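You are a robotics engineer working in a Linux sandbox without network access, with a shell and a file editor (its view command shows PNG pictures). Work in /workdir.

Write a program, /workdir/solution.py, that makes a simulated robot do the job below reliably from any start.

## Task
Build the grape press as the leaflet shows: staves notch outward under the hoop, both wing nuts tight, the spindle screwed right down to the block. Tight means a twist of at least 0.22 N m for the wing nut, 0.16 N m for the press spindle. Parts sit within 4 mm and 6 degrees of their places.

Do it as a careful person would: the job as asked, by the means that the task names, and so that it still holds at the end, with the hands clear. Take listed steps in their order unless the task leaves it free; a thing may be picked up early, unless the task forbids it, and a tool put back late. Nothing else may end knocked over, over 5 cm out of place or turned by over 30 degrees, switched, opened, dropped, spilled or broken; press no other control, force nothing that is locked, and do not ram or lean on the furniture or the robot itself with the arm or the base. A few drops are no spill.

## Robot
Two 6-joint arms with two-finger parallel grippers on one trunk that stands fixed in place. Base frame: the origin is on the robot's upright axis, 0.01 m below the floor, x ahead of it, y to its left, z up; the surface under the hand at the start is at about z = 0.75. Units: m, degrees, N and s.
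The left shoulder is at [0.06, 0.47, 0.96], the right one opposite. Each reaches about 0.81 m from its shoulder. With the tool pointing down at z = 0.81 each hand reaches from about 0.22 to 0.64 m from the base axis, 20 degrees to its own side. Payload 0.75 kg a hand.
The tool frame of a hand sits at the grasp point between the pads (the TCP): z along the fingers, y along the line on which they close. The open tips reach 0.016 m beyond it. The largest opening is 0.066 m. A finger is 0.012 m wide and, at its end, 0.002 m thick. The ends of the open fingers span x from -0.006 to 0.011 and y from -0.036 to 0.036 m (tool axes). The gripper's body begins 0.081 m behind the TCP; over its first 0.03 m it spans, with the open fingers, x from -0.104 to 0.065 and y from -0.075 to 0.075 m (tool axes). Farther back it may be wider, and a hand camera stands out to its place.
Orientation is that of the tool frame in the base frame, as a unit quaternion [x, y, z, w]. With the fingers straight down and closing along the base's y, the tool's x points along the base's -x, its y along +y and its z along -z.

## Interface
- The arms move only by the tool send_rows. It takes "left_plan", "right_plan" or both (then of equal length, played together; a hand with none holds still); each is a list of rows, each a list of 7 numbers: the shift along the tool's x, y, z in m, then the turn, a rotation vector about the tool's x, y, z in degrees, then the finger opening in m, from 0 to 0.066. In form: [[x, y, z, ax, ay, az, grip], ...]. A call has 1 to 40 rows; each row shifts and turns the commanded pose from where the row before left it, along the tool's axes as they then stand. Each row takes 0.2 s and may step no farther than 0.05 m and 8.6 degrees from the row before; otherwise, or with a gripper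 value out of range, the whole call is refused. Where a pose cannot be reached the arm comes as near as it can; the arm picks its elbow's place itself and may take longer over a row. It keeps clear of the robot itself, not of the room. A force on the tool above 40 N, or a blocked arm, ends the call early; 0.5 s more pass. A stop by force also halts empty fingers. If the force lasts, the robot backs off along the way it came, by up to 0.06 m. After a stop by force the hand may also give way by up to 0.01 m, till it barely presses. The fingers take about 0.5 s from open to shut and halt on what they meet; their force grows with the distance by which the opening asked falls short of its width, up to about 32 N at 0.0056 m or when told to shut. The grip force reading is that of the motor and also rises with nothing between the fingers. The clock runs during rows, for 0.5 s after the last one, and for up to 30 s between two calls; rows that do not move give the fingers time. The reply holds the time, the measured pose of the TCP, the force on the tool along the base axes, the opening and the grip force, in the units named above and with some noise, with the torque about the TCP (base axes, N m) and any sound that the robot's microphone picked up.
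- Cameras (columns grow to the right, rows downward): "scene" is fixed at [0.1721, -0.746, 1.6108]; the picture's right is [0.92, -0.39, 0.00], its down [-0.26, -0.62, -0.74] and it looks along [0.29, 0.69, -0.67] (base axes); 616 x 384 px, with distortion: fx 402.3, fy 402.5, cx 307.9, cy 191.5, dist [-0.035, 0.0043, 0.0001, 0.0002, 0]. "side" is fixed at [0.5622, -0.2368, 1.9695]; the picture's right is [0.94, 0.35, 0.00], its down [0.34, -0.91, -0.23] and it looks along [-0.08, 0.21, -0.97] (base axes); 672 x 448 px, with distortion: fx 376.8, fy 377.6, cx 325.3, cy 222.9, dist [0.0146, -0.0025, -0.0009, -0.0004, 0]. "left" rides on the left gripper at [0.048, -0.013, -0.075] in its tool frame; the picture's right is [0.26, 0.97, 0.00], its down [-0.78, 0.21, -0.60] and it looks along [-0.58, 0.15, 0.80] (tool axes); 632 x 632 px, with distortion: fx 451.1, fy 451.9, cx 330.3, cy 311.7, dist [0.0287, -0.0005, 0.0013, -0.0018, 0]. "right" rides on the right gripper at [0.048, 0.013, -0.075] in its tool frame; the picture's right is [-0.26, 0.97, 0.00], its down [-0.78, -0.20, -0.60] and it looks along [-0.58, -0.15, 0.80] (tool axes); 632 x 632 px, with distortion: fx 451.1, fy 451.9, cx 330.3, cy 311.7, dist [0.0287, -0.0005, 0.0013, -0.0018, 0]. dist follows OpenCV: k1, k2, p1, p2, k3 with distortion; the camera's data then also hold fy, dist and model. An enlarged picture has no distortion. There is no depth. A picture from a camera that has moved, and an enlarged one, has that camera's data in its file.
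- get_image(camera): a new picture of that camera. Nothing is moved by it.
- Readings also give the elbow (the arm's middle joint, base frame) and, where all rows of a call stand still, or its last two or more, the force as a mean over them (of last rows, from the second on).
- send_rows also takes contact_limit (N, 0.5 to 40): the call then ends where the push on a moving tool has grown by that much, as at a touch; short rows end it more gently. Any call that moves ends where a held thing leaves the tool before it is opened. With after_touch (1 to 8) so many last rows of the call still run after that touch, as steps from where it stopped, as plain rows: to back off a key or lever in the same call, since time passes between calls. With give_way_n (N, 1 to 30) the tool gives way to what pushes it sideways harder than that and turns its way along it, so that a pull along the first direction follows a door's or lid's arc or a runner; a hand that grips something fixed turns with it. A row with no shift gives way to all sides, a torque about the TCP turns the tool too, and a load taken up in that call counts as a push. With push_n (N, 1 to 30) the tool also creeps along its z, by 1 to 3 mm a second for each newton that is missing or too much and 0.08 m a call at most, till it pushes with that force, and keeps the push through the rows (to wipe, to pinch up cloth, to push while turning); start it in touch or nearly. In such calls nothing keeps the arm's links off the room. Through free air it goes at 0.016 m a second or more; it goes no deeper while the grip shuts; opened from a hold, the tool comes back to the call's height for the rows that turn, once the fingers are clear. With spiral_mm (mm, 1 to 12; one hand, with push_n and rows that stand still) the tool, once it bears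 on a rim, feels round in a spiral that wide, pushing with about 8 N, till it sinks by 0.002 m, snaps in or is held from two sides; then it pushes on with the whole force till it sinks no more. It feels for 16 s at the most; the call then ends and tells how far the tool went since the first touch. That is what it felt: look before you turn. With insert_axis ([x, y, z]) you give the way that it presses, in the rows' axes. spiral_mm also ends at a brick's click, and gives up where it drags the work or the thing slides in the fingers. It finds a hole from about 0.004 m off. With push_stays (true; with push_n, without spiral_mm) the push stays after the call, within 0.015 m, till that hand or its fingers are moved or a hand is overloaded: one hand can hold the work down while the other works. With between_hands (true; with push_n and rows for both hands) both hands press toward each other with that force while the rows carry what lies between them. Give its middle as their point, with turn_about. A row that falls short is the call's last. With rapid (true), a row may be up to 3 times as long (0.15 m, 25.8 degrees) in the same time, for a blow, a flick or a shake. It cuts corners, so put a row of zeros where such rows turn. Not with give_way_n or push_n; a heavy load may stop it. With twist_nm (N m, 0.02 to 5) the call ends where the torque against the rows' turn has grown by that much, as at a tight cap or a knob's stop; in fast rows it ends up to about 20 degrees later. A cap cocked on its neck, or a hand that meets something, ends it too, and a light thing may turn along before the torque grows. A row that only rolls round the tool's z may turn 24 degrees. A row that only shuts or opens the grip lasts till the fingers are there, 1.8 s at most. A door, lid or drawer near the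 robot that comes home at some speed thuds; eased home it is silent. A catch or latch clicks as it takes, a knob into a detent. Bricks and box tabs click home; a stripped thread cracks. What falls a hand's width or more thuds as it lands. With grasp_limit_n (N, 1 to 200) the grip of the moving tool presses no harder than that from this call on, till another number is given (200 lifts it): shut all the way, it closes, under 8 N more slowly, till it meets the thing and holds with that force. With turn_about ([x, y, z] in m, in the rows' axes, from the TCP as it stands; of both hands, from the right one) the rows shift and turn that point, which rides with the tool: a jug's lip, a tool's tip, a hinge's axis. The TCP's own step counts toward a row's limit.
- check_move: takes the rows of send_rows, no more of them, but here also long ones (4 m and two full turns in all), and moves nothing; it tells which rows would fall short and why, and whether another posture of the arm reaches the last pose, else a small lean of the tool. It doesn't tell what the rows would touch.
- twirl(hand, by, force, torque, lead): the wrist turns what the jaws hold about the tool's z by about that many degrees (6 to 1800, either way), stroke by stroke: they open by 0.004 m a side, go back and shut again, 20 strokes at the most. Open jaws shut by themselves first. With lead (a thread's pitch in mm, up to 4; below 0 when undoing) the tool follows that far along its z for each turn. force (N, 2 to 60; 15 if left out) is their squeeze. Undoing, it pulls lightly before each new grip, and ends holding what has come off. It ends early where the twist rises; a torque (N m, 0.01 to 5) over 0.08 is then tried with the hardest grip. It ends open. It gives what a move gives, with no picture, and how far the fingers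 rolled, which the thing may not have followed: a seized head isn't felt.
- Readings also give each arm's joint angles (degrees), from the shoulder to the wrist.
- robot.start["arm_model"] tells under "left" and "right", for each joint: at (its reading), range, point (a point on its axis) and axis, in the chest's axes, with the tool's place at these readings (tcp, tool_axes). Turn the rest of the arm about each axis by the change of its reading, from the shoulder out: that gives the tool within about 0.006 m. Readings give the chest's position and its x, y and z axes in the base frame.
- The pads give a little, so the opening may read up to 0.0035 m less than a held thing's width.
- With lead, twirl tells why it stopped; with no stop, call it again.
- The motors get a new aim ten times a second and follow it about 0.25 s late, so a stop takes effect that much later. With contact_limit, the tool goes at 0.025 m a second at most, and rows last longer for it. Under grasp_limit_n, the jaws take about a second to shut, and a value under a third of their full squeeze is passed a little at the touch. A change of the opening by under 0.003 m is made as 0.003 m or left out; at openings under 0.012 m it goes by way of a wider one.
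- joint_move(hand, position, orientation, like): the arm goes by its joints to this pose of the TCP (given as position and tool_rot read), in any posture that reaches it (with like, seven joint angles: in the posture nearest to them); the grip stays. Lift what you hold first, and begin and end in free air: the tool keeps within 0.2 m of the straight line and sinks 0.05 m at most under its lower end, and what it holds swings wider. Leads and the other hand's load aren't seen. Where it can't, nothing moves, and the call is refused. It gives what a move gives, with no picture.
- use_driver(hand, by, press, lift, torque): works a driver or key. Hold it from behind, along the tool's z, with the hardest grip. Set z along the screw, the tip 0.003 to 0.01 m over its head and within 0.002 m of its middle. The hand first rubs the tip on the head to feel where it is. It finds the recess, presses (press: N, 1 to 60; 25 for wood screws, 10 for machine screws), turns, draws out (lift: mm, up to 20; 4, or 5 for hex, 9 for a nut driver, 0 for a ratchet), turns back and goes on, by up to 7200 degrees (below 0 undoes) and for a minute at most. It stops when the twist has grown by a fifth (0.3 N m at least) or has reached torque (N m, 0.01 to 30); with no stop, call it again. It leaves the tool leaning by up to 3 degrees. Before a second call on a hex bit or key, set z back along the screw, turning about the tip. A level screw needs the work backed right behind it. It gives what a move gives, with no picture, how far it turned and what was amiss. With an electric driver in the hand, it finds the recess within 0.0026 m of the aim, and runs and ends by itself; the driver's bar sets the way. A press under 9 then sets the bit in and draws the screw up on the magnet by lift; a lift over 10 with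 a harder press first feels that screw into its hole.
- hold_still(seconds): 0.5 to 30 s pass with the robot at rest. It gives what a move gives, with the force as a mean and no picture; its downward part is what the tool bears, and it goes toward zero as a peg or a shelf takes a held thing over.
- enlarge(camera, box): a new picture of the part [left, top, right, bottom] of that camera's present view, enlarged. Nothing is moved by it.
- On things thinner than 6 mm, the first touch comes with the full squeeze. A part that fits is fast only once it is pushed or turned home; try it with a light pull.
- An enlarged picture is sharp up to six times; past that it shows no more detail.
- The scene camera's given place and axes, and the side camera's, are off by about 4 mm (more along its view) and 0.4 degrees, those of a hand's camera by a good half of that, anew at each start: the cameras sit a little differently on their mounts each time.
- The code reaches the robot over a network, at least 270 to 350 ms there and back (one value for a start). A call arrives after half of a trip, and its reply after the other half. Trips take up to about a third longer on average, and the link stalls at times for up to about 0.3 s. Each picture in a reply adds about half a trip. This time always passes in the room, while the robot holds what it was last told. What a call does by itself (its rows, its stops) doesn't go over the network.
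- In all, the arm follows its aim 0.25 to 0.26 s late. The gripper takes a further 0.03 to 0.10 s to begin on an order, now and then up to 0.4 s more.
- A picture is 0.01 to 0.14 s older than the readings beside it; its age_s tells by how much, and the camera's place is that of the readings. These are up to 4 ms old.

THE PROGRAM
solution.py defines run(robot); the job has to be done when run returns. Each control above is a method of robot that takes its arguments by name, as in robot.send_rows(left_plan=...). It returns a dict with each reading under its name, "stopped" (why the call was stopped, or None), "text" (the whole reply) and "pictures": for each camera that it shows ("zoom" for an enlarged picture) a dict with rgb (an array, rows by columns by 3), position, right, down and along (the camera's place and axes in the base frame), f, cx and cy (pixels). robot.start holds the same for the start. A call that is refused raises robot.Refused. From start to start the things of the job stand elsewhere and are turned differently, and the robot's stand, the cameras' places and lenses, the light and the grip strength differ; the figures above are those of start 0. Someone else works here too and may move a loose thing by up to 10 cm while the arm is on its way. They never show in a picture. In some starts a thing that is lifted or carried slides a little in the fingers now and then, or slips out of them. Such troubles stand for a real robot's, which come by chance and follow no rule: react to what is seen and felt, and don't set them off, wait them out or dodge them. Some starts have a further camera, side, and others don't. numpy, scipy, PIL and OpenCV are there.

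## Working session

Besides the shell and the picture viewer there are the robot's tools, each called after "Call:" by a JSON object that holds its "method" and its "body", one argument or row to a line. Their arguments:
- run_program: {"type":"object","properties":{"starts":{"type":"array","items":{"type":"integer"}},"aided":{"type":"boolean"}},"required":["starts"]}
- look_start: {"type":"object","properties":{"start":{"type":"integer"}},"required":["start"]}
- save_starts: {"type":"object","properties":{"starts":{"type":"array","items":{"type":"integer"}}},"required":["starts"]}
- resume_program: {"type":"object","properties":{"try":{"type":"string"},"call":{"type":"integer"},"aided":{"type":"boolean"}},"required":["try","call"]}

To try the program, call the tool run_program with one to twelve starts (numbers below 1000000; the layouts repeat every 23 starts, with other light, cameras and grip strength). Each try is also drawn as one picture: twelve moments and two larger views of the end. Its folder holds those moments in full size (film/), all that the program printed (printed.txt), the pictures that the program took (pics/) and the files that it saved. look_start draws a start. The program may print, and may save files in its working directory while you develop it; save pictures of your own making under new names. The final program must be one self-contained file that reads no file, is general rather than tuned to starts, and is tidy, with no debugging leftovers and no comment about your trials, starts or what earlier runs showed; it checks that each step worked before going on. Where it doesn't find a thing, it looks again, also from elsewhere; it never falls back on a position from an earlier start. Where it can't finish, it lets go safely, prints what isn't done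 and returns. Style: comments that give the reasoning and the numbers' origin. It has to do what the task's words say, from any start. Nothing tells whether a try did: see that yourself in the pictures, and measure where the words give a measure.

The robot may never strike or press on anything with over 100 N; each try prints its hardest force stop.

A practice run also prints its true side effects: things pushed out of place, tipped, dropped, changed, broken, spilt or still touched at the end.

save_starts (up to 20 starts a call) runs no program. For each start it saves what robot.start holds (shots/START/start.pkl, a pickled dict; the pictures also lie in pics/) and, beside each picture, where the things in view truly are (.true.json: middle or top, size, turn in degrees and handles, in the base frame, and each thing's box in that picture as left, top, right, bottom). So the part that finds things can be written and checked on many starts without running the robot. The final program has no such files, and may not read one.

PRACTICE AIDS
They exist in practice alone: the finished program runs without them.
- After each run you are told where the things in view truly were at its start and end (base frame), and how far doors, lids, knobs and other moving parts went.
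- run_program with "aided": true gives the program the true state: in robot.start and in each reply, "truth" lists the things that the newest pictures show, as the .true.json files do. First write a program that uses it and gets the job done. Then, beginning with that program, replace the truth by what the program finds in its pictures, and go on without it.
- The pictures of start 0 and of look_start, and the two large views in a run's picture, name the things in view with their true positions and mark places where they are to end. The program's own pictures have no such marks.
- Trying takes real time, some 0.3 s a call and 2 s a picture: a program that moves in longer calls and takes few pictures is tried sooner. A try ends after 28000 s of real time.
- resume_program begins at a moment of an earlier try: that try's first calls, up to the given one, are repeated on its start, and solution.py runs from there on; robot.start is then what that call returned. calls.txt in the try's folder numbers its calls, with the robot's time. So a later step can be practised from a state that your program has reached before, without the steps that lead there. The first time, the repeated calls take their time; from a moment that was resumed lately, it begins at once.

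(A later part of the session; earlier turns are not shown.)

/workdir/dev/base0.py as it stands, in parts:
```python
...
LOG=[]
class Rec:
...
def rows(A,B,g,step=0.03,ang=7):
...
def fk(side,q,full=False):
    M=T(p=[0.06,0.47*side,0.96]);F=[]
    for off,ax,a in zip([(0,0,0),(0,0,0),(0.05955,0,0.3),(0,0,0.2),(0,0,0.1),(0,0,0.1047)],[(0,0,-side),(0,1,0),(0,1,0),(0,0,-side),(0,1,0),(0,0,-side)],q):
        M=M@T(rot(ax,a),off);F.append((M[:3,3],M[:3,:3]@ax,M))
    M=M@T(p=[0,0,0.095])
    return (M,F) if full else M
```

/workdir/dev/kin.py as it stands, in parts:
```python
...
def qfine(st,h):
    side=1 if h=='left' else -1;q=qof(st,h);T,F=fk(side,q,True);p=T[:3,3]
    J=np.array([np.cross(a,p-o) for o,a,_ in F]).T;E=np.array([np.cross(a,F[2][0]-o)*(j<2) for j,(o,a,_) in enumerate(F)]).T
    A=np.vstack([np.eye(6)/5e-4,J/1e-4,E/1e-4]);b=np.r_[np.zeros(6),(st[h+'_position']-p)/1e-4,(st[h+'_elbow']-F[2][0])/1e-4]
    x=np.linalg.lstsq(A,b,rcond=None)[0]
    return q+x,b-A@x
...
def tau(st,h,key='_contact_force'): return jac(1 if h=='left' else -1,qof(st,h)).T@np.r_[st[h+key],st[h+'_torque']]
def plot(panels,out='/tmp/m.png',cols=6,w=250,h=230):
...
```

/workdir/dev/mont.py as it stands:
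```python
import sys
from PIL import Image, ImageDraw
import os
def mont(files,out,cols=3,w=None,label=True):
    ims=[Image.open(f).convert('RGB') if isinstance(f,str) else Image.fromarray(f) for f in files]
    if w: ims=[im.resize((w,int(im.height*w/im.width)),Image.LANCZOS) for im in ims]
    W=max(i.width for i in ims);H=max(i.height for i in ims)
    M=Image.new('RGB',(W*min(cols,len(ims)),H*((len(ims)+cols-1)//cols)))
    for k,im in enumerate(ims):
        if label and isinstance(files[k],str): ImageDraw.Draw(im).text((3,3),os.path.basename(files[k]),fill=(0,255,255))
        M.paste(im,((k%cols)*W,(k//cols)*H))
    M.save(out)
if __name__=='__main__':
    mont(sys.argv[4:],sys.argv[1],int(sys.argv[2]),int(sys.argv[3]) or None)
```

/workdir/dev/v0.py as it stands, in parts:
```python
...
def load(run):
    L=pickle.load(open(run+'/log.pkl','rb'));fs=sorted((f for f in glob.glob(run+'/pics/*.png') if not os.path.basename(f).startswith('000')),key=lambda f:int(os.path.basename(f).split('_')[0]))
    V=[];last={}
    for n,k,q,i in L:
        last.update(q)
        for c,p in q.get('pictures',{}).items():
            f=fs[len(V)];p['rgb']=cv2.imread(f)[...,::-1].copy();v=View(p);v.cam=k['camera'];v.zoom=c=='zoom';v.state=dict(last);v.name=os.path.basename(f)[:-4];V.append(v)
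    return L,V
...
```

View /workdir/start0/pics/000_scene.png

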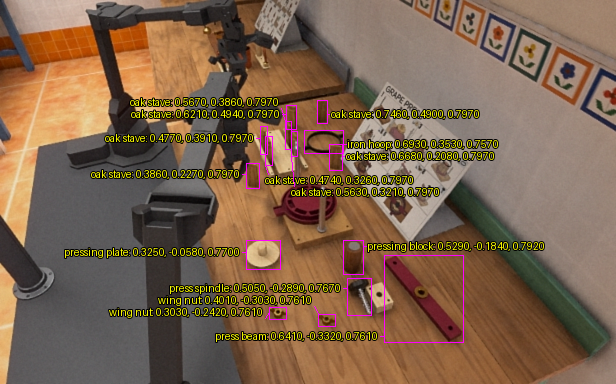

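View /workdir/start0/pics/000_side.png

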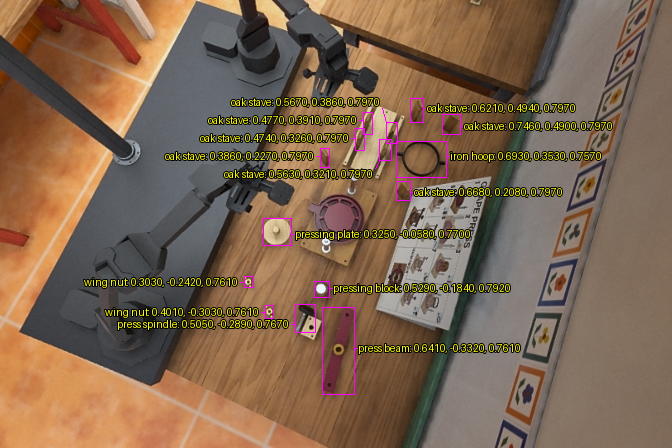

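```bash
cd /workdir && ls runs/005_start22/pics | grep png | tr '\n' ' '; echo; ls runs/008_start13/pics | grep png | tr '\n' ' '; echo; ls runs/004_start0/pics | grep png | tr '\n' ' '; echo; ls runs/009_start9/pics | grep png | tr '\n' ' '; echo;  ls runs/007_start0/pics | grep png | tr '\n' ' '; cat shots/0/pics/*side*.true.json | head -c 1500
```

```text
000_left.png 000_right.png 000_scene.png 000_side.png 001_zoom.png 002_zoom.png 003_zoom.png 004_zoom.png 005_zoom.png 006_zoom.png 007_zoom.png 008_zoom.png 009_zoom.png 
000_left.png 000_right.png 000_scene.png 000_side.png 004_scene.png 005_side.png 006_zoom.png 007_zoom.png 008_zoom.png 009_zoom.png 010_zoom.png 011_zoom.png 012_zoom.png 013_zoom.png 014_zoom.png 016_zoom.png 017_zoom.png 018_zoom.png 019_zoom.png 020_zoom.png 021_zoom.png 022_zoom.png 023_zoom.png 024_zoom.png 025_zoom.png 027_zoom.png 028_zoom.png 029_zoom.png 030_zoom.png 031_zoom.png 032_zoom.png 033_zoom.png 034_zoom.png 035_zoom.png 036_zoom.png 038_zoom.png 042_left.png 043_zoom.png 044_zoom.png 046_left.png 049_left.png 051_left.png 054_left.png 055_zoom.png 056_zoom.png 058_left.png 061_left.png 063_left.png 066_left.png 067_zoom.png 068_zoom.png 070_left.png 073_left.png 078_left.png 081_left.png 082_zoom.png 083_zoom.png 085_left.png 088_left.png 090_left.png 093_left.png 094_zoom.png 095_zoom.png 098_left.png 100_left.png 103_left.png 105_left.png 106_zoom.png 107_zoom.png 110_left.png 116_right.png 117_zoom.png 118_zoom.png 121_right.png 123_right.png 126_right.png 128_right.png 129_zoom.png 130_zoom.png 133_right.png 135_right.png 137_right.png 140_right.png 141_zoom.png 142_zoom.png 144_right.png 146_right.png 151_right.png 154_right.png 155_zoom.png 156_zoom.png 158_right.png 161_right.png 163_right.png 165_right.png 166_zoom.png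 167_zoom.png 170_right.png 172_right.png 174_right.png 176_right.png 177_zoom.png 179_zoom.png 181_right.png 
000_left.png 000_right.png 000_scene.png 000_side.png 001_zoom.png 003_right.png 005_right.png 007_zoom.png 008_zoom.png 009_zoom.png 010_zoom.png 
000_left.png 000_right.png 000_scene.png 000_side.png 
000_left.png 000_right.png 000_scene.png 000_side.png 158_right.png {"time_s": 0.0, "things": [{"name": "oak stave", "centre": [0.621, 0.494, 0.797], "size": [0.014, 0.035, 0.095], "yaw": -146.0, "tilt": 0, "foot_top_z": [0.75, 0.845], "box": [410, 98, 423, 122]}, {"name": "oak stave", "centre": [0.477, 0.391, 0.797], "size": [0.014, 0.035, 0.095], "yaw": 177.0, "tilt": 0, "foot_top_z": [0.75, 0.845], "box": [363, 112, 372, 134]}, {"name": "oak stave", "centre": [0.474, 0.326, 0.797], "size": [0.014, 0.035, 0.095], "yaw": 177.0, "tilt": 0, "foot_top_z": [0.75, 0.845], "box": [355, 128, 364, 150]}, {"name": "oak stave", "centre": [0.386, 0.227, 0.797], "size": [0.014, 0.035, 0.095], "yaw": 55.0, "tilt": 0, "foot_top_z": [0.75, 0.845], "box": [320, 148, 329, 167]}, {"name": "oak stave", "centre": [0.746, 0.49, 0.797], "size": [0.014, 0.035, 0.095], "yaw": 73.0, "tilt": 0, "foot_top_z": [0.75, 0.845], "box": [442, 114, 460, 134]}, {"name": "oak stave", "centre": [0.567, 0.386, 0.797], "size": [0.014, 0.035, 0.095], "yaw": 177.0, "tilt": 0, "foot_top_z": [0.75, 0.845], "box": [386, 122, 397, 143]}, {"name": "oak stave", "centre": [0.563, 0.321, 0.797], "size": [0.014, 0.035, 0.095], "yaw": 177.0, "tilt": 0, "foot_top_z": [0.75, 0.845], "box": [379, 139, 391, 160]}, {"name": "oak stave", "centre": [0.668, 0.208, 0.797], "size": [0.014, 0.035, 0.095], "yaw": 56.0, "tilt": 0, "foot_top_z": [0.75, 0.845], "box": [396, 181, 410, 200]}, {"name": "iron hoop", "centre": [0.693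, 0.353, 0.757], "size": [0.125, 0.166, 0.014], "yaw": -82.0, "tilt": 0, "foot_
```

```bash
cd /workdir && python3 dev/mont.py /tmp/m.png 3 500 runs/005_start22/pics/00[1-9]_zoom.png; python3 dev/mont.py /tmp/m2.png 4 380 runs/008_start13/pics/{004_scene,005_side,042_left,049_left,058_left,070_left,085_left,110_left,116_right,133_right,151_right,181_right}.png
```

```text
(no output)
```

View /tmp/m.png

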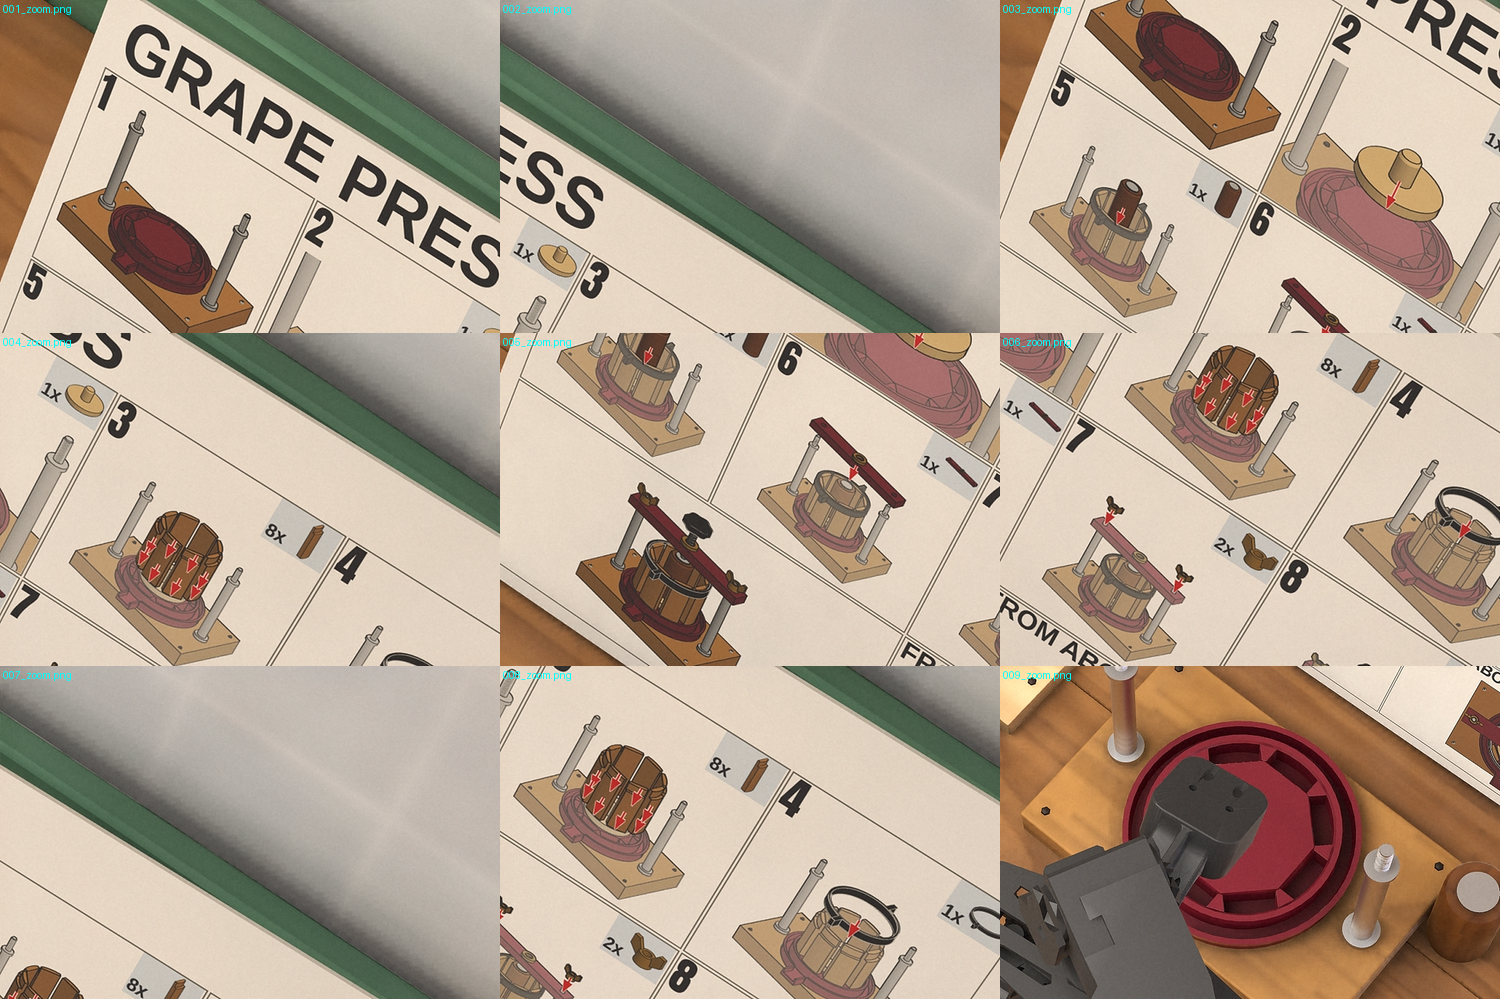

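View /tmp/m2.png

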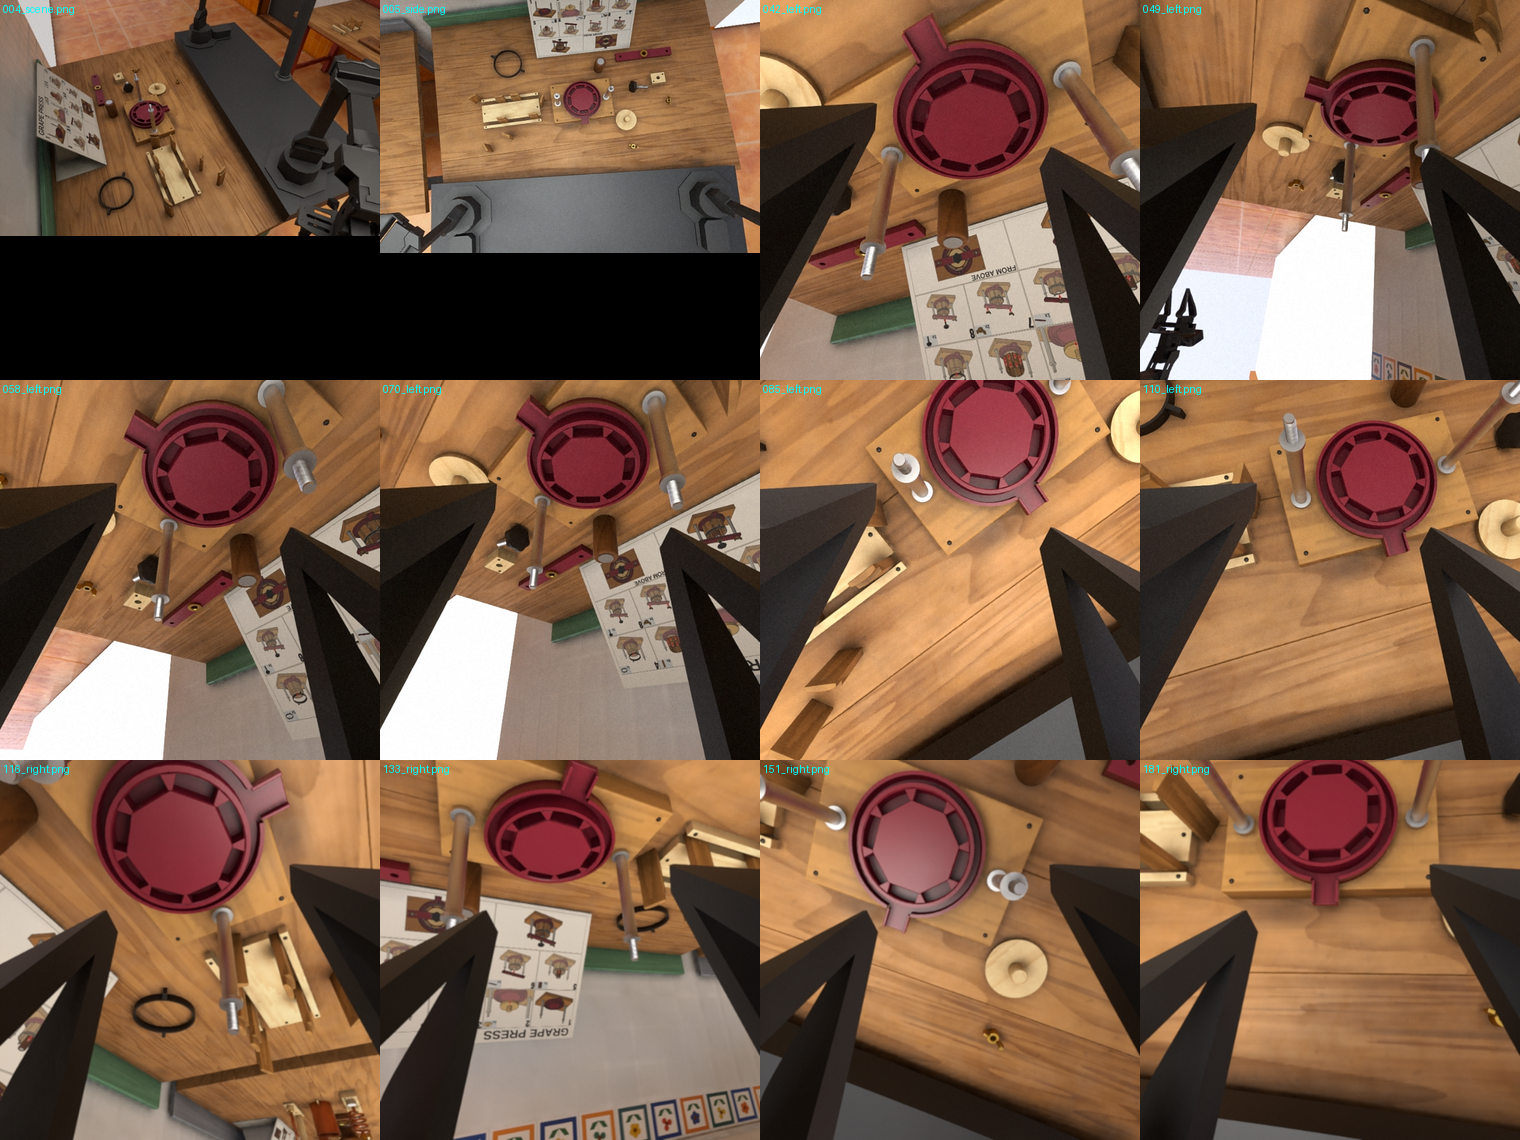

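```bash
cd /workdir/dev && cat > /tmp/a.py <<'E'
import sys;sys.path.insert(0,'/workdir/dev')
from kin import *
for r in ['007_start0','008_start0','008_start13','008_start22','009_start9','010_start13']:
    try: L=pickle.load(open('/workdir/runs/'+r+'/log.pkl','rb'))
    except Exception as e: print(r,e);continue
    last={};out=[]
    for n,k,q,i in L:
        last.update(q)
        if n=='get_image' and k['camera'] in('left','right'): out.append(round(last[k['camera']+'_finger_gap']*1000))
    print(r,len(L),out)
print([ (k,v) for k,v in L[5][2].items() if k not in('c','truth')])
for f in ['008_start13/pics/006_zoom.png','008_start13/pics/026_zoom.png','008_start13/pics/030_zoom.png','008_start13/pics/043_zoom.png','008_start13/pics/005_side.png','008_start13/pics/004_scene.png']:
    if os.path.exists('/workdir/runs/'+f): print(f,cv2.imread('/workdir/runs/'+f).shape)
E
python3 /tmp/a.py; df -h /workdir | tail -1; du -sh /workdir/runs/*
```

```text
007_start0 134 [66]
008_start0 [Errno 2] No such file or directory: '/workdir/runs/008_start0/log.pkl'
008_start13 157 [66, 66, 66, 66, 66, 66, 66, 66, 66, 66, 66, 66, 66, 66, 66, 66, 66, 66, 66, 66, 66, 66, 66, 66, 66, 66, 66, 66, 66, 66, 66, 66, 66, 66, 66, 66, 66, 66, 66, 66, 66, 66, 66, 66]
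008_start22 157 [66, 66, 66, 66, 66, 66, 66, 66, 66, 66, 66, 66, 66, 66, 66, 66, 66, 66, 66, 66, 66, 66, 66, 66, 66, 66, 66, 66, 66, 66, 66, 66, 66, 66, 66, 66, 66, 66, 66, 66, 66, 66, 66, 66]
009_start9 75 []
010_start13 148 []
[('stopped', None), ('text', "clock: 7.7\nleft_position: [0.7353, 0.4689, 0.918]\nleft_tool_rot: [0.002, 0.93, -0.001, 0.368]\nleft_contact_force: [-23.6, -0.8, 0.2]\nleft_mean force: [-22.49, -0.6, 0.92]\nleft_torque: [0.05, 0.43, 0.0]\nleft_finger_gap: 0.0661\nleft_gripper_force: 0.0\nleft_joint angles: [0.1, 43.0, 0.0, 61.4, 0.1, 32.4, -0.2]\nleft_elbow: [0.3079, 0.4701, 1.1389]\nright_position: [0.7809, -0.4693, 0.8876]\nright_tool_rot: [0.002, 0.929, 0.002, 0.369]\nright_contact_force: [-28.1, -0.4, 1.3]\nright_mean force: [-28.78, -0.13, 1.59]\nright_torque: [0.08, 0.4, -0.03]\nright_finger_gap: 0.0661\nright_gripper_force: 0.1\nright_joint angles: [0.0, 58.1, 0.0, 38.6, 0.3, 40.1, 0.1]\nright_elbow: [0.346, -0.4699, 1.0681]\nleft joints allow a turn about the tool's z of: [170.0, -170.0]\nright joints allow a turn about the tool's z of: [170.0, -170.0]\nchest position: [0.0002, -0.0001, 0.9599]\nchest axes: [[1.0, 0.0, 0.0], [0.0, 1.0, 0.0], [0.0, 0.0, 1.0]]"), ('clock', 7.7), ('left_position', [0.7353, 0.4689, 0.918]), ('left_tool_rot', [0.002, 0.93, -0.001, 0.368]), ('left_contact_force', [-23.6, -0.8, 0.2]), ('left_mean force', [-22.49, -0.6, 0.92]), ('left_torque', [0.05, 0.43, 0.0]), ('left_finger_gap', 0.0661), ('left_gripper_force', 0.0), ('left_joint angles', [0.1, 43.0, 0.0, 61.4, 0.1, 32.4, -0.2]), ('left_elbow', [0.3079, 0.4701, 1.1389]), ('right_position', [0.7809, -0.4693, 0.8876]), ('right_tool_rot', [0.002, 0.929, 0.002, 0.369]), ('right_contact_force', [-28.1, -0.4, 1.3]), ('right_mean force', [-28.78, -0.13, 1.59]), ('right_torque',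 [0.08, 0.4, -0.03]), ('right_finger_gap', 0.0661), ('right_gripper_force', 0.1), ('right_joint angles', [0.0, 58.1, 0.0, 38.6, 0.3, 40.1, 0.1]), ('right_elbow', [0.346, -0.4699, 1.0681]), ("left joints allow a turn about the tool's z of", [170.0, -170.0]), ("right joints allow a turn about the tool's z of", [170.0, -170.0]), ('chest position', [0.0002, -0.0001, 0.9599]), ('chest axes', [[1.0, 0.0, 0.0], [0.0, 1.0, 0.0], [0.0, 0.0, 1.0]]), ('pictures', {}), ('tag', 'zero')]
008_start13/pics/006_zoom.png (448, 672, 3)
008_start13/pics/030_zoom.png (385, 616, 3)
008_start13/pics/043_zoom.png (448, 672, 3)
008_start13/pics/005_side.png (448, 672, 3)
008_start13/pics/004_scene.png (384, 616, 3)
/dev/vda        252G  2.2G   79G   3% /
2.0M	/workdir/runs/002_start1
9.4M	/workdir/runs/004_start0
12M	/workdir/runs/005_start22
7.8M	/workdir/runs/007_start0
33M	/workdir/runs/008_start0
52M	/workdir/runs/008_start13
53M	/workdir/runs/008_start22
7.5M	/workdir/runs/009_start9
7.6M	/workdir/runs/010_start13
```

```bash
cd /workdir && cat dev/base0.py > solution.py && cat >> solution.py <<'E'
def run(robot):
    r=Rec(robot);S={'left':1,'right':-1};cmd={};rng=np.random.default_rng(0)
    q0=np.radians([0,10,80,0,70,0])
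    for h in S:
        B=fk(S[h],q0);r.joint_move(hand=h,position=B[:3,3].tolist(),orientation=Rot.from_matrix(B[:3,:3]).as_quat().tolist());cmd[h]=B
    cur=[q0]
    def play(q,tag,g=0.066,n=None):
        n=n or int(np.ceil(np.degrees(np.abs(q-cur[0])@[1.3,1.3,1,1,1,1])/7+1e-6))
        P={}
        for h in S:
            P[h+'_plan']=[]
            for t in np.arange(1,n+1)/n:
                B=fk(S[h],cur[0]+(q-cur[0])*t);P[h+'_plan']+=rows(cmd[h],B,g,.05,8.6);cmd[h]=B
        cur[0]=q
        x=r.send_rows(**P);LOG[-1][2]['qc']=q;LOG[-1][2]['tag']=tag
        if x['stopped']: print(tag,x['stopped'])
    for g in(.066,.05,.035,.02,.008,0):
        play(q0,'grip',g,3)
        for h in S: r.get_image(camera=h)
    r.enlarge(camera='left',box=[200,200,411,411])
    for k,qb in enumerate([[0,10,80,0,70,0],[5,28,62,20,50,30],[-5,40,42,-30,45,-50]]):
        qb=np.radians(qb);play(qb,'go');st=np.radians([.05,.25,.12,.07,.07,.07]);q=qb
        for d in [1]*8+[-1]*22+[1]*22: q=q+d*st;play(q,f's{k}')
    for k in range(24):
        sh=rng.uniform(0,38);qb=np.radians([rng.uniform(-15,10),sh,rng.uniform(80,90)-sh,rng.uniform(-30,30),rng.uniform(35,70),rng.uniform(-30,30)])
        play(qb,'big')
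        play(qb+np.radians([1.5,4,3,2,2,2])*rng.choice([-1,1],6),'small',n=4)
    pickle.dump(LOG,open('log.pkl','wb'))
E
```

```text
(no output)
```

Call:
{"method": "run_program", "body": {
  "starts": [0,9,13,22],
  "aided": true
}}

```text
start 0: the program ran to its end; ended at 349 s after 228 calls; force stops 0; side effects: none; picture: runs/011_start0/film.png
truly, at the start (base frame, m): oak stave middle [0.621, 0.494, 0.797], turned -146.0 degrees; oak stave middle [0.477, 0.391, 0.797], turned 177.0 degrees; oak stave middle [0.474, 0.326, 0.797], turned 177.0 degrees; oak stave middle [0.386, 0.227, 0.797], turned 55.0 degrees; oak stave middle [0.746, 0.49, 0.797], turned 73.0 degrees; oak stave middle [0.567, 0.386, 0.797], turned 177.0 degrees; oak stave middle [0.563, 0.321, 0.797], turned 177.0 degrees; oak stave middle [0.668, 0.208, 0.797], turned 56.0 degrees; iron hoop middle [0.693, 0.353, 0.757], turned -82.0 degrees; pressing plate middle [0.325, -0.058, 0.77], turned -65.0 degrees; pressing block middle [0.529, -0.184, 0.792], turned -65.0 degrees; press beam middle [0.641, -0.332, 0.761], turned -85.0 degrees; wing nut middle [0.303, -0.242, 0.761], turned 141.0 degrees; wing nut middle [0.401, -0.303, 0.761], turned 139.0 degrees; press spindle middle [0.505, -0.289, 0.767], turned -140.0 degrees
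truly, at the end (base frame, m): oak stave middle [0.621, 0.494, 0.797], turned -146.0 degrees; oak stave middle [0.477, 0.391, 0.797], turned 177.0 degrees; oak stave middle [0.474, 0.326, 0.797], turned 177.0 degrees; oak stave middle [0.386, 0.227, 0.797], turned 55.0 degrees; oak stave middle [0.746, 0.49, 0.797], turned 73.0 degrees; oak stave middle [0.567, 0.386, 0.797], turned 177.0 degrees; oak stave middle [0.563, 0.321, 0.797], turned 177.0 degrees; oak stave middle [0.668, 0.208, 0.797], turned 56.0 degrees; iron hoop middle [0.693, 0.353, 0.757], turned -82.0 degrees; pressing plate middle [0.325, -0.058, 0.77], turned -65.0 degrees; pressing block middle [0.529, -0.184, 0.792], turned -65.0 degrees; press beam middle [0.641, -0.332, 0.761], turned -85.0 degrees; wing nut middle [0.303, -0.242, 0.761], turned 141.0 degrees; wing nut middle [0.401, -0.303, 0.761], turned 139.0 degrees; press spindle middle [0.505, -0.289, 0.767], turned -140.0 degrees

start 9: the program ran to its end; ended at 351 s after 228 calls; force stops 0; side effects: none; picture: runs/011_start9/film.png
truly, at the start (base frame, m): oak stave middle [0.45, 0.428, 0.779], turned -70.0 degrees; oak stave middle [0.45, 0.325, 0.779], turned -176.0 degrees; oak stave middle [0.323, 0.195, 0.779], turned 117.0 degrees; oak stave middle [0.327, 0.09, 0.779], turned -102.0 degrees; oak stave middle [0.575, 0.451, 0.779], turned -11.0 degrees; oak stave middle [0.54, 0.331, 0.779], turned -176.0 degrees; oak stave middle [0.544, 0.266, 0.779], turned -176.0 degrees; oak stave middle [0.548, 0.201, 0.779], turned -176.0 degrees; iron hoop middle [0.667, 0.342, 0.739], turned 96.0 degrees; pressing plate middle [0.349, -0.121, 0.752], turned -97.0 degrees; pressing block middle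 [0.618, -0.254, 0.774], turned 16.0 degrees; press beam middle [0.766, -0.377, 0.743], turned 24.0 degrees; wing nut middle [0.446, -0.207, 0.743], turned -132.0 degrees; wing nut middle [0.397, -0.326, 0.743], turned -60.0 degrees; press spindle middle [0.493, -0.31, 0.749], turned 174.0 degrees
truly, at the end (base frame, m): oak stave middle [0.45, 0.428, 0.779], turned -70.0 degrees; oak stave middle [0.45, 0.325, 0.779], turned -176.0 degrees; oak stave middle [0.323, 0.195, 0.779], turned 117.0 degrees; oak stave middle [0.327, 0.09, 0.779], turned -102.0 degrees; oak stave middle [0.575, 0.451, 0.779], turned -11.0 degrees; oak stave middle [0.54, 0.331, 0.779], turned -176.0 degrees; oak stave middle [0.544, 0.266, 0.779], turned -176.0 degrees; oak stave middle [0.548, 0.201, 0.779], turned -176.0 degrees; iron hoop middle [0.667, 0.342, 0.739], turned 96.0 degrees; pressing plate middle [0.349, -0.121, 0.752], turned -97.0 degrees; pressing block middle [0.618, -0.254, 0.774], turned 16.0 degrees; press beam middle [0.766, -0.377, 0.743], turned 24.0 degrees; wing nut middle [0.446, -0.207, 0.743], turned -132.0 degrees; wing nut middle [0.397, -0.326, 0.743], turned -60.0 degrees; press spindle middle [0.493, -0.31, 0.749], turned 174.0 degrees

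start 13: the program ran to its end; ended at 343 s after 228 calls; force stops 0; side effects: none; picture: runs/011_start13/film.png
truly, at the start (base frame, m): oak stave middle [0.308, 0.388, 0.796], turned 118.0 degrees; oak stave middle [0.421, 0.319, 0.796], turned -176.0 degrees; oak stave middle [0.352, 0.303, 0.796], turned 153.0 degrees; oak stave middle [0.43, 0.189, 0.796], turned -176.0 degrees; oak stave middle [0.524, 0.436, 0.796], turned 28.0 degrees; oak stave middle [0.511, 0.325, 0.796], turned -176.0 degrees; oak stave middle [0.515, 0.261, 0.796], turned -176.0 degrees; oak stave middle [0.495, 0.152, 0.796], turned 70.0 degrees; iron hoop middle [0.683, 0.299, 0.755], turned -29.0 degrees; pressing plate middle [0.397, -0.207, 0.769], turned -27.0 degrees; pressing block middle [0.639, -0.106, 0.791], turned 154.0 degrees; press beam middle [0.688, -0.31, 0.759], turned -86.0 degrees; wing nut middle [0.28, -0.227, 0.76], turned -108.0 degrees; wing nut middle [0.471, -0.401, 0.76], turned -1.0 degrees; press spindle middle [0.537, -0.277, 0.766], turned -91.0 degrees
truly, at the end (base frame, m): oak stave middle [0.308, 0.388, 0.796], turned 118.0 degrees; oak stave middle [0.421, 0.319, 0.796], turned -176.0 degrees; oak stave middle [0.352, 0.303, 0.796], turned 153.0 degrees; oak stave middle [0.43, 0.189, 0.796], turned -176.0 degrees; oak stave middle [0.524, 0.436, 0.796], turned 28.0 degrees; oak stave middle [0.511, 0.325, 0.796], turned -176.0 degrees; oak stave middle [0.515, 0.261, 0.796], turned -176.0 degrees; oak stave middle [0.495, 0.152, 0.796], turned 70.0 degrees; iron hoop middle [0.683, 0.299, 0.755], turned -29.0 degrees; pressing plate middle [0.397, -0.207, 0.769], turned -27.0 degrees; pressing block middle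 [0.639, -0.106, 0.791], turned 154.0 degrees; press beam middle [0.688, -0.31, 0.759], turned -86.0 degrees; wing nut middle [0.28, -0.227, 0.76], turned -108.0 degrees; wing nut middle [0.471, -0.401, 0.76], turned -1.0 degrees; press spindle middle [0.537, -0.277, 0.766], turned -91.0 degrees

start 22: the program ran to its end; ended at 339 s after 228 calls; force stops 0; side effects: none; picture: runs/011_start22/film.png
truly, at the start (base frame, m): oak stave middle [0.477, 0.451, 0.791], turned 153.0 degrees; oak stave middle [0.365, 0.335, 0.791], turned 99.0 degrees; oak stave middle [0.369, 0.22, 0.791], turned -88.0 degrees; oak stave middle [0.438, 0.211, 0.791], turned -5.0 degrees; oak stave middle [0.753, 0.404, 0.791], turned -91.0 degrees; oak stave middle [0.583, 0.342, 0.791], turned 175.0 degrees; oak stave middle [0.578, 0.277, 0.791], turned 175.0 degrees; oak stave middle [0.378, 0.141, 0.791], turned -76.0 degrees; iron hoop middle [0.689, 0.29, 0.75], turned -5.0 degrees; pressing plate middle [0.308, -0.079, 0.764], turned -36.0 degrees; pressing block middle [0.55, -0.153, 0.786], turned 78.0 degrees; press beam middle [0.631, -0.379, 0.754], turned 108.0 degrees; wing nut middle [0.339, -0.248, 0.755], turned 89.0 degrees; wing nut middle [0.428, -0.494, 0.755], turned 136.0 degrees; press spindle middle [0.451, -0.333, 0.761], turned -173.0 degrees
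truly, at the end (base frame, m): oak stave middle [0.477, 0.451, 0.791], turned 153.0 degrees; oak stave middle [0.365, 0.335, 0.791], turned 99.0 degrees; oak stave middle [0.369, 0.22, 0.791], turned -88.0 degrees; oak stave middle [0.438, 0.211, 0.791], turned -5.0 degrees; oak stave middle [0.753, 0.404, 0.791], turned -91.0 degrees; oak stave middle [0.583, 0.342, 0.791], turned 175.0 degrees; oak stave middle [0.578, 0.277, 0.791], turned 175.0 degrees; oak stave middle [0.378, 0.141, 0.791], turned -76.0 degrees; iron hoop middle [0.689, 0.29, 0.75], turned -5.0 degrees; pressing plate middle [0.308, -0.079, 0.764], turned -36.0 degrees; pressing block middle [0.55, -0.153, 0.786], turned 78.0 degrees; press beam middle [0.631, -0.379, 0.754], turned 108.0 degrees; wing nut middle [0.339, -0.248, 0.755], turned 89.0 degrees; wing nut middle [0.428, -0.494, 0.755], turned 136.0 degrees; press spindle middle [0.451, -0.333, 0.761], turned -173.0 degrees
```

```bash
ls /workdir/runs
```

```text
002_start1
004_start0
005_start22
007_start0
008_start0
008_start13
008_start22
009_start9
010_start13
011_start0
011_start13
011_start22
011_start9
```

```bash
cd /workdir && ls -l --time-style=full-iso runs/011_*/log.pkl; rm -f /tmp/m.png /tmp/m2.png; cat > /tmp/a.py <<'E'
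import sys;sys.path.insert(0,'/workdir/dev')
from kin import *
P=[]
for s in [0,13]:
    L=pickle.load(open(f'/workdir/runs/011_start{s}/log.pkl','rb'))
    for tag in['s0','s1','s2']:
        R=[q for n,k,q,i in L if q.get('tag')==tag]
        c=np.degrees([q['qc'] for q in R])
        Q={h:np.degrees([qfine(q,h)[0] for q in R]) for h in('left','right')}
        for j in range(6): P.append((f'{s}{tag} j{j}',*[(c[:,j]-c[0,j],Q[h][:,j]-c[0,j]) for h in Q]))
plot(P,h=200)
E
python3 /tmp/a.py; ls runs/011_start13/pics/*.png; python3 dev/mont.py /tmp/m2.png 4 380 $(ls runs/011_start13/pics/*.png | grep -v 000_ | head -12)
```

```text
-rw-r--r-- 1 agent agent 1067585 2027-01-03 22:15:07.683788794 +0000 runs/011_start0/log.pkl
-rw-r--r-- 1 agent agent 1067479 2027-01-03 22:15:04.271788669 +0000 runs/011_start13/log.pkl
-rw-r--r-- 1 agent agent 1066187 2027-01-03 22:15:05.032102811 +0000 runs/011_start22/log.pkl
-rw-r--r-- 1 agent agent 1066526 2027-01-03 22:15:12.331788964 +0000 runs/011_start9/log.pkl
runs/011_start13/pics/000_left.png
runs/011_start13/pics/000_right.png
runs/011_start13/pics/000_scene.png
runs/011_start13/pics/000_side.png
runs/011_start13/pics/005_left.png
runs/011_start13/pics/006_right.png
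runs/011_start13/pics/008_left.png
runs/011_start13/pics/009_right.png
runs/011_start13/pics/012_left.png
runs/011_start13/pics/013_right.png
runs/011_start13/pics/015_left.png
runs/011_start13/pics/016_right.png
runs/011_start13/pics/019_left.png
runs/011_start13/pics/020_right.png
runs/011_start13/pics/022_left.png
runs/011_start13/pics/023_right.png
runs/011_start13/pics/024_zoom.png
```

View /tmp/m.png

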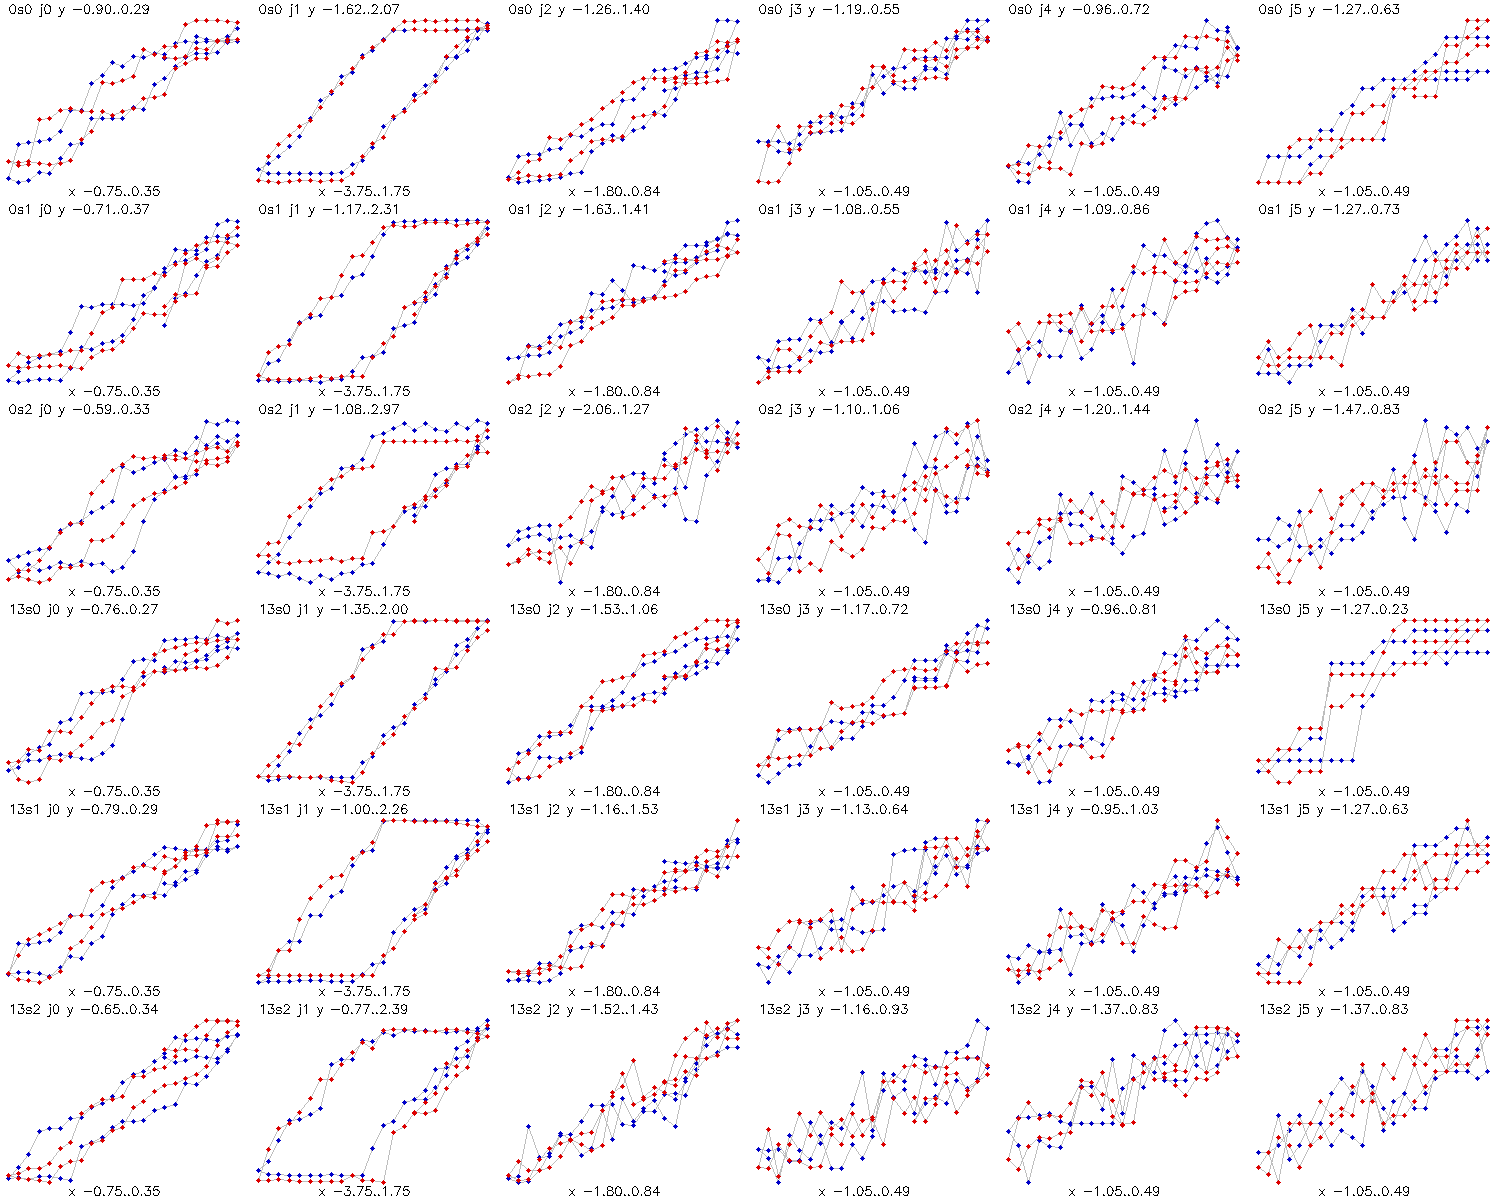

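View /tmp/m2.png

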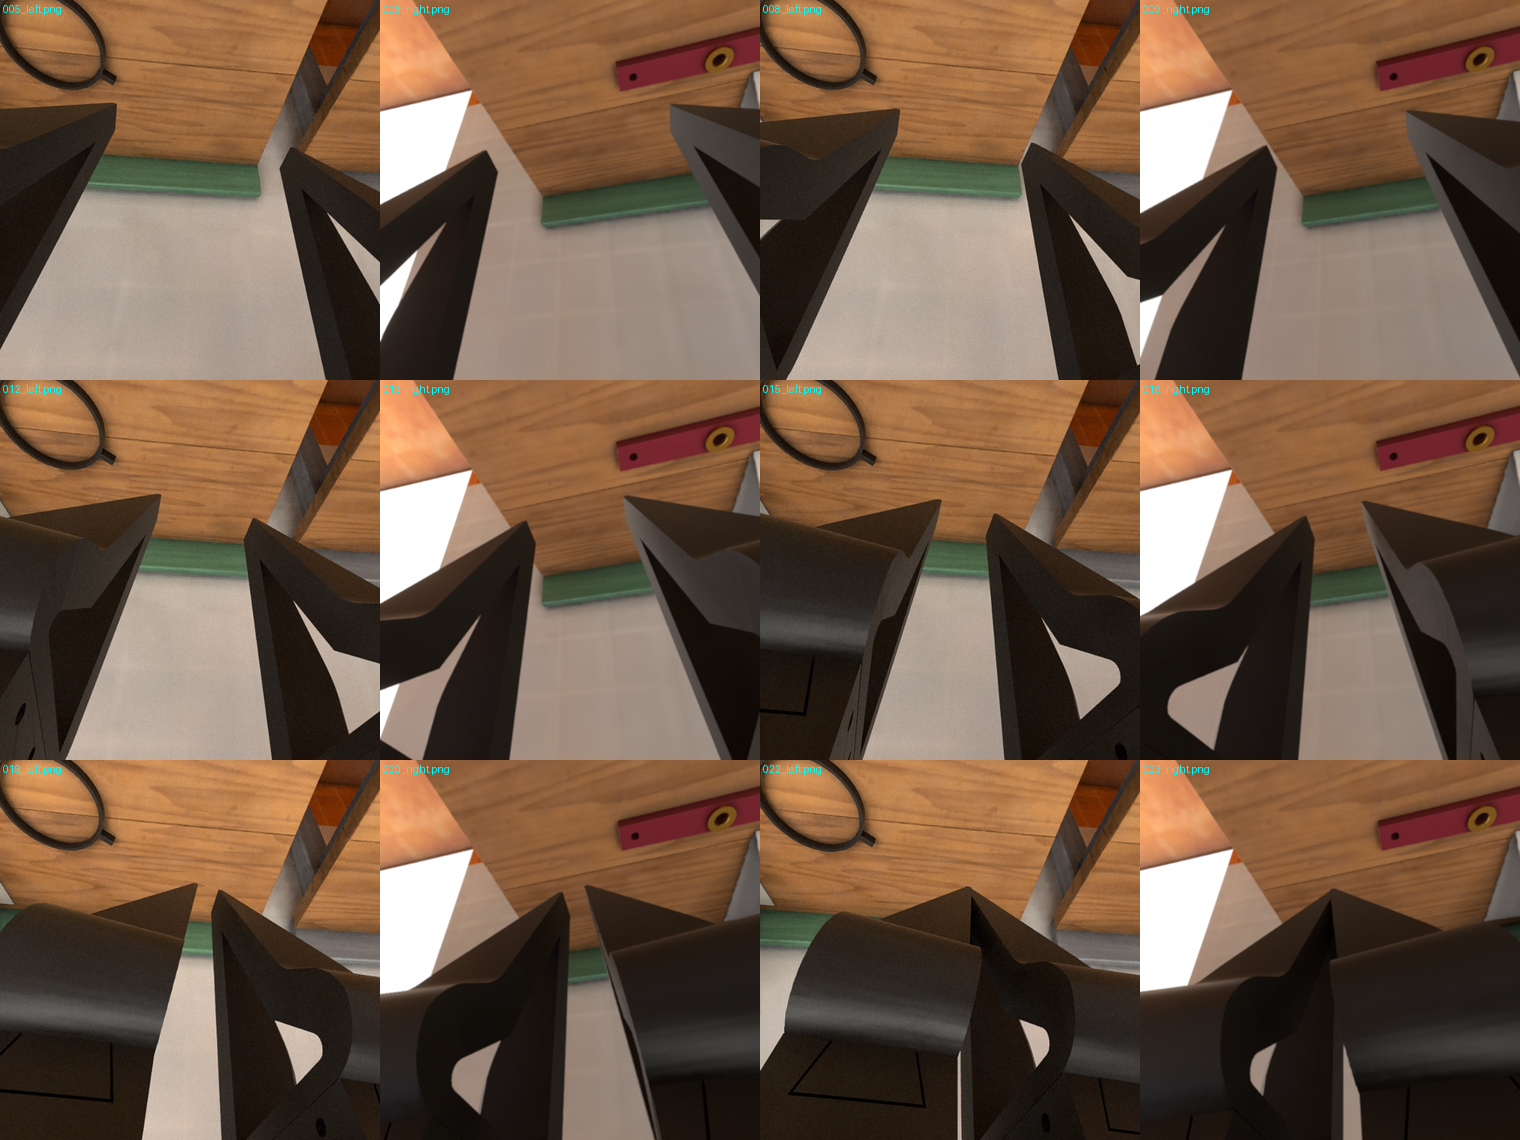

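```bash
cd /workdir && rm -f /tmp/m.png; cat > /tmp/a.py <<'E'
import sys;sys.path.insert(0,'/workdir/dev')
from kin import *
L=pickle.load(open(f'/workdir/runs/010_start13/log.pkl','rb'))
for n,k,q,i in L:
    if q.get('tag')=='zero': print(q['left_joint angles'],q['left_position'],q['right_joint angles'],q['right_position'],q['right_mean force'])
L=pickle.load(open(f'/workdir/runs/011_start13/log.pkl','rb'))
for n,k,q,i in L:
    if q.get('tag')=='grip': print(q['clock'],q['left_joint angles'],q['left_position'],q['left_finger_gap'],q['right_finger_gap'],q['left_gripper_force'])
P=[]
for s in [0,13]:
    L=pickle.load(open(f'/workdir/runs/011_start{s}/log.pkl','rb'))
    for tag in['s0','s2']:
        R=[q for n,k,q,i in L if q.get('tag')==tag]
        c=np.degrees([q['qc'] for q in R])
        Q={h:np.degrees([qfine(q,h)[0] for q in R]) for h in('left','right')}
        Tq={h:np.array([tau(q,h) for q in R]) for h in Q}
        for j in range(6): P.append((f'{s}{tag} tau{j}',*[(c[:,j]-Q[h][:,j],Tq[h][:,j]) for h in Q]))
print(np.diff([q['clock'] for q in R]))
D=[]
for s in [0,9,13,22]:
    L=pickle.load(open(f'/workdir/runs/011_start{s}/log.pkl','rb'))
    R=[q for n,k,q,i in L if 'qc' in q]
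    for a,b in zip(R,R[1:]):
        if b['tag'] in('big','small'):
            for h in('left','right'): D.append((s,b['tag'],np.degrees(b['qc']-a['qc']),np.degrees(b['qc']-qfine(b,h)[0]),np.hypot(*(np.array(b[h+'_position'][:2])-[.06,.47*(1 if h=='left' else -1)]))))
for j in range(6): P.append((f'big {j} vs step',*[([d[2][j] for d in D if d[:2]==(s,'big')],[d[3][j] for d in D if d[:2]==(s,'big')]) for s in(0,9,13,22)]))
for j in range(6): P.append((f'small {j} vs +-r',*[([np.sign(d[2][j])*(d[4]-.4) for d in D if d[:2]==(s,'small')],[d[3][j] for d in D if d[:2]==(s,'small')]) for s in(0,9,13,22)]))
plot(P,h=190)
E
python3 /tmp/a.py
```

```text
[0.1, 43.0, 0.0, 61.4, 0.1, 32.4, -0.2] [0.7353, 0.4689, 0.918] [0.0, 58.1, 0.0, 38.6, 0.3, 40.1, 0.1] [0.7809, -0.4693, 0.8876] [-28.93, 0.2, 1.47]
[0.1, 43.0, 0.0, 61.4, 0.1, 32.4, -0.2] [0.7353, 0.4689, 0.918] [0.0, 58.1, 0.0, 38.6, 0.3, 40.1, 0.1] [0.7809, -0.4693, 0.8876] [-28.8, -0.1, 1.58]
[0.1, 43.0, 0.0, 61.4, 0.1, 32.4, -0.2] [0.7353, 0.4689, 0.918] [0.0, 58.1, 0.0, 38.6, 0.3, 40.1, 0.1] [0.7809, -0.4693, 0.8876] [-28.78, -0.13, 1.59]
[0.1, 43.0, 0.0, 61.4, 0.1, 32.4, -0.2] [0.7353, 0.4689, 0.918] [0.0, 58.1, 0.0, 38.6, 0.3, 40.1, 0.1] [0.7809, -0.4693, 0.8876] [-28.85, 0.0, 1.33]
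[0.1, 43.0, 0.0, 61.4, 0.1, 32.4, -0.2] [0.7353, 0.4689, 0.918] [0.0, 58.1, 0.0, 38.6, 0.3, 40.1, 0.1] [0.7809, -0.4693, 0.8876] [-28.94, 0.42, 1.44]
5.6 [0.2, 10.4, 0.0, 79.7, -0.1, 70.7, 0.1] [0.5382, 0.4689, 1.0551] 0.0661 0.0661 0.0
8.4 [0.1, 10.4, 0.0, 80.2, 0.1, 70.0, 0.1] [0.5387, 0.469, 1.0524] 0.0501 0.0501 0.1
11.3 [0.1, 10.4, 0.0, 80.2, -0.1, 70.0, 0.1] [0.5388, 0.4696, 1.0526] 0.035 0.035 0.1
14.1 [0.0, 10.4, 0.0, 80.2, 0.1, 70.1, 0.0] [0.5384, 0.4696, 1.0525] 0.0199 0.0199 0.0
16.9 [0.0, 10.4, 0.0, 80.2, -0.1, 70.1, 0.0] [0.5386, 0.4701, 1.0524] 0.0081 0.0081 0.1
19.7 [0.0, 10.5, 0.0, 80.2, 0.0, 70.3, 0.0] [0.538, 0.4698, 1.0518] 0.0 0.0 18.1
[1.1 1.3 1.  1.1 1.1 1.1 1.  1.1 1.2 1.  1.1 1.1 1.1 1.1 1.1 1.2 1.1 1.2 1.2 1.1 1.3 1.1 1.1 1.3 1.1 1.3 1.2 1.2 1.1 1.1 1.1 1.1 1.1 1.3 1.1 1.  1.2 1.  1.1 1.  1.1 1.1 1.  1.1 1.  1.1 1.  1.1 1.2
 1.1 1.1]
```

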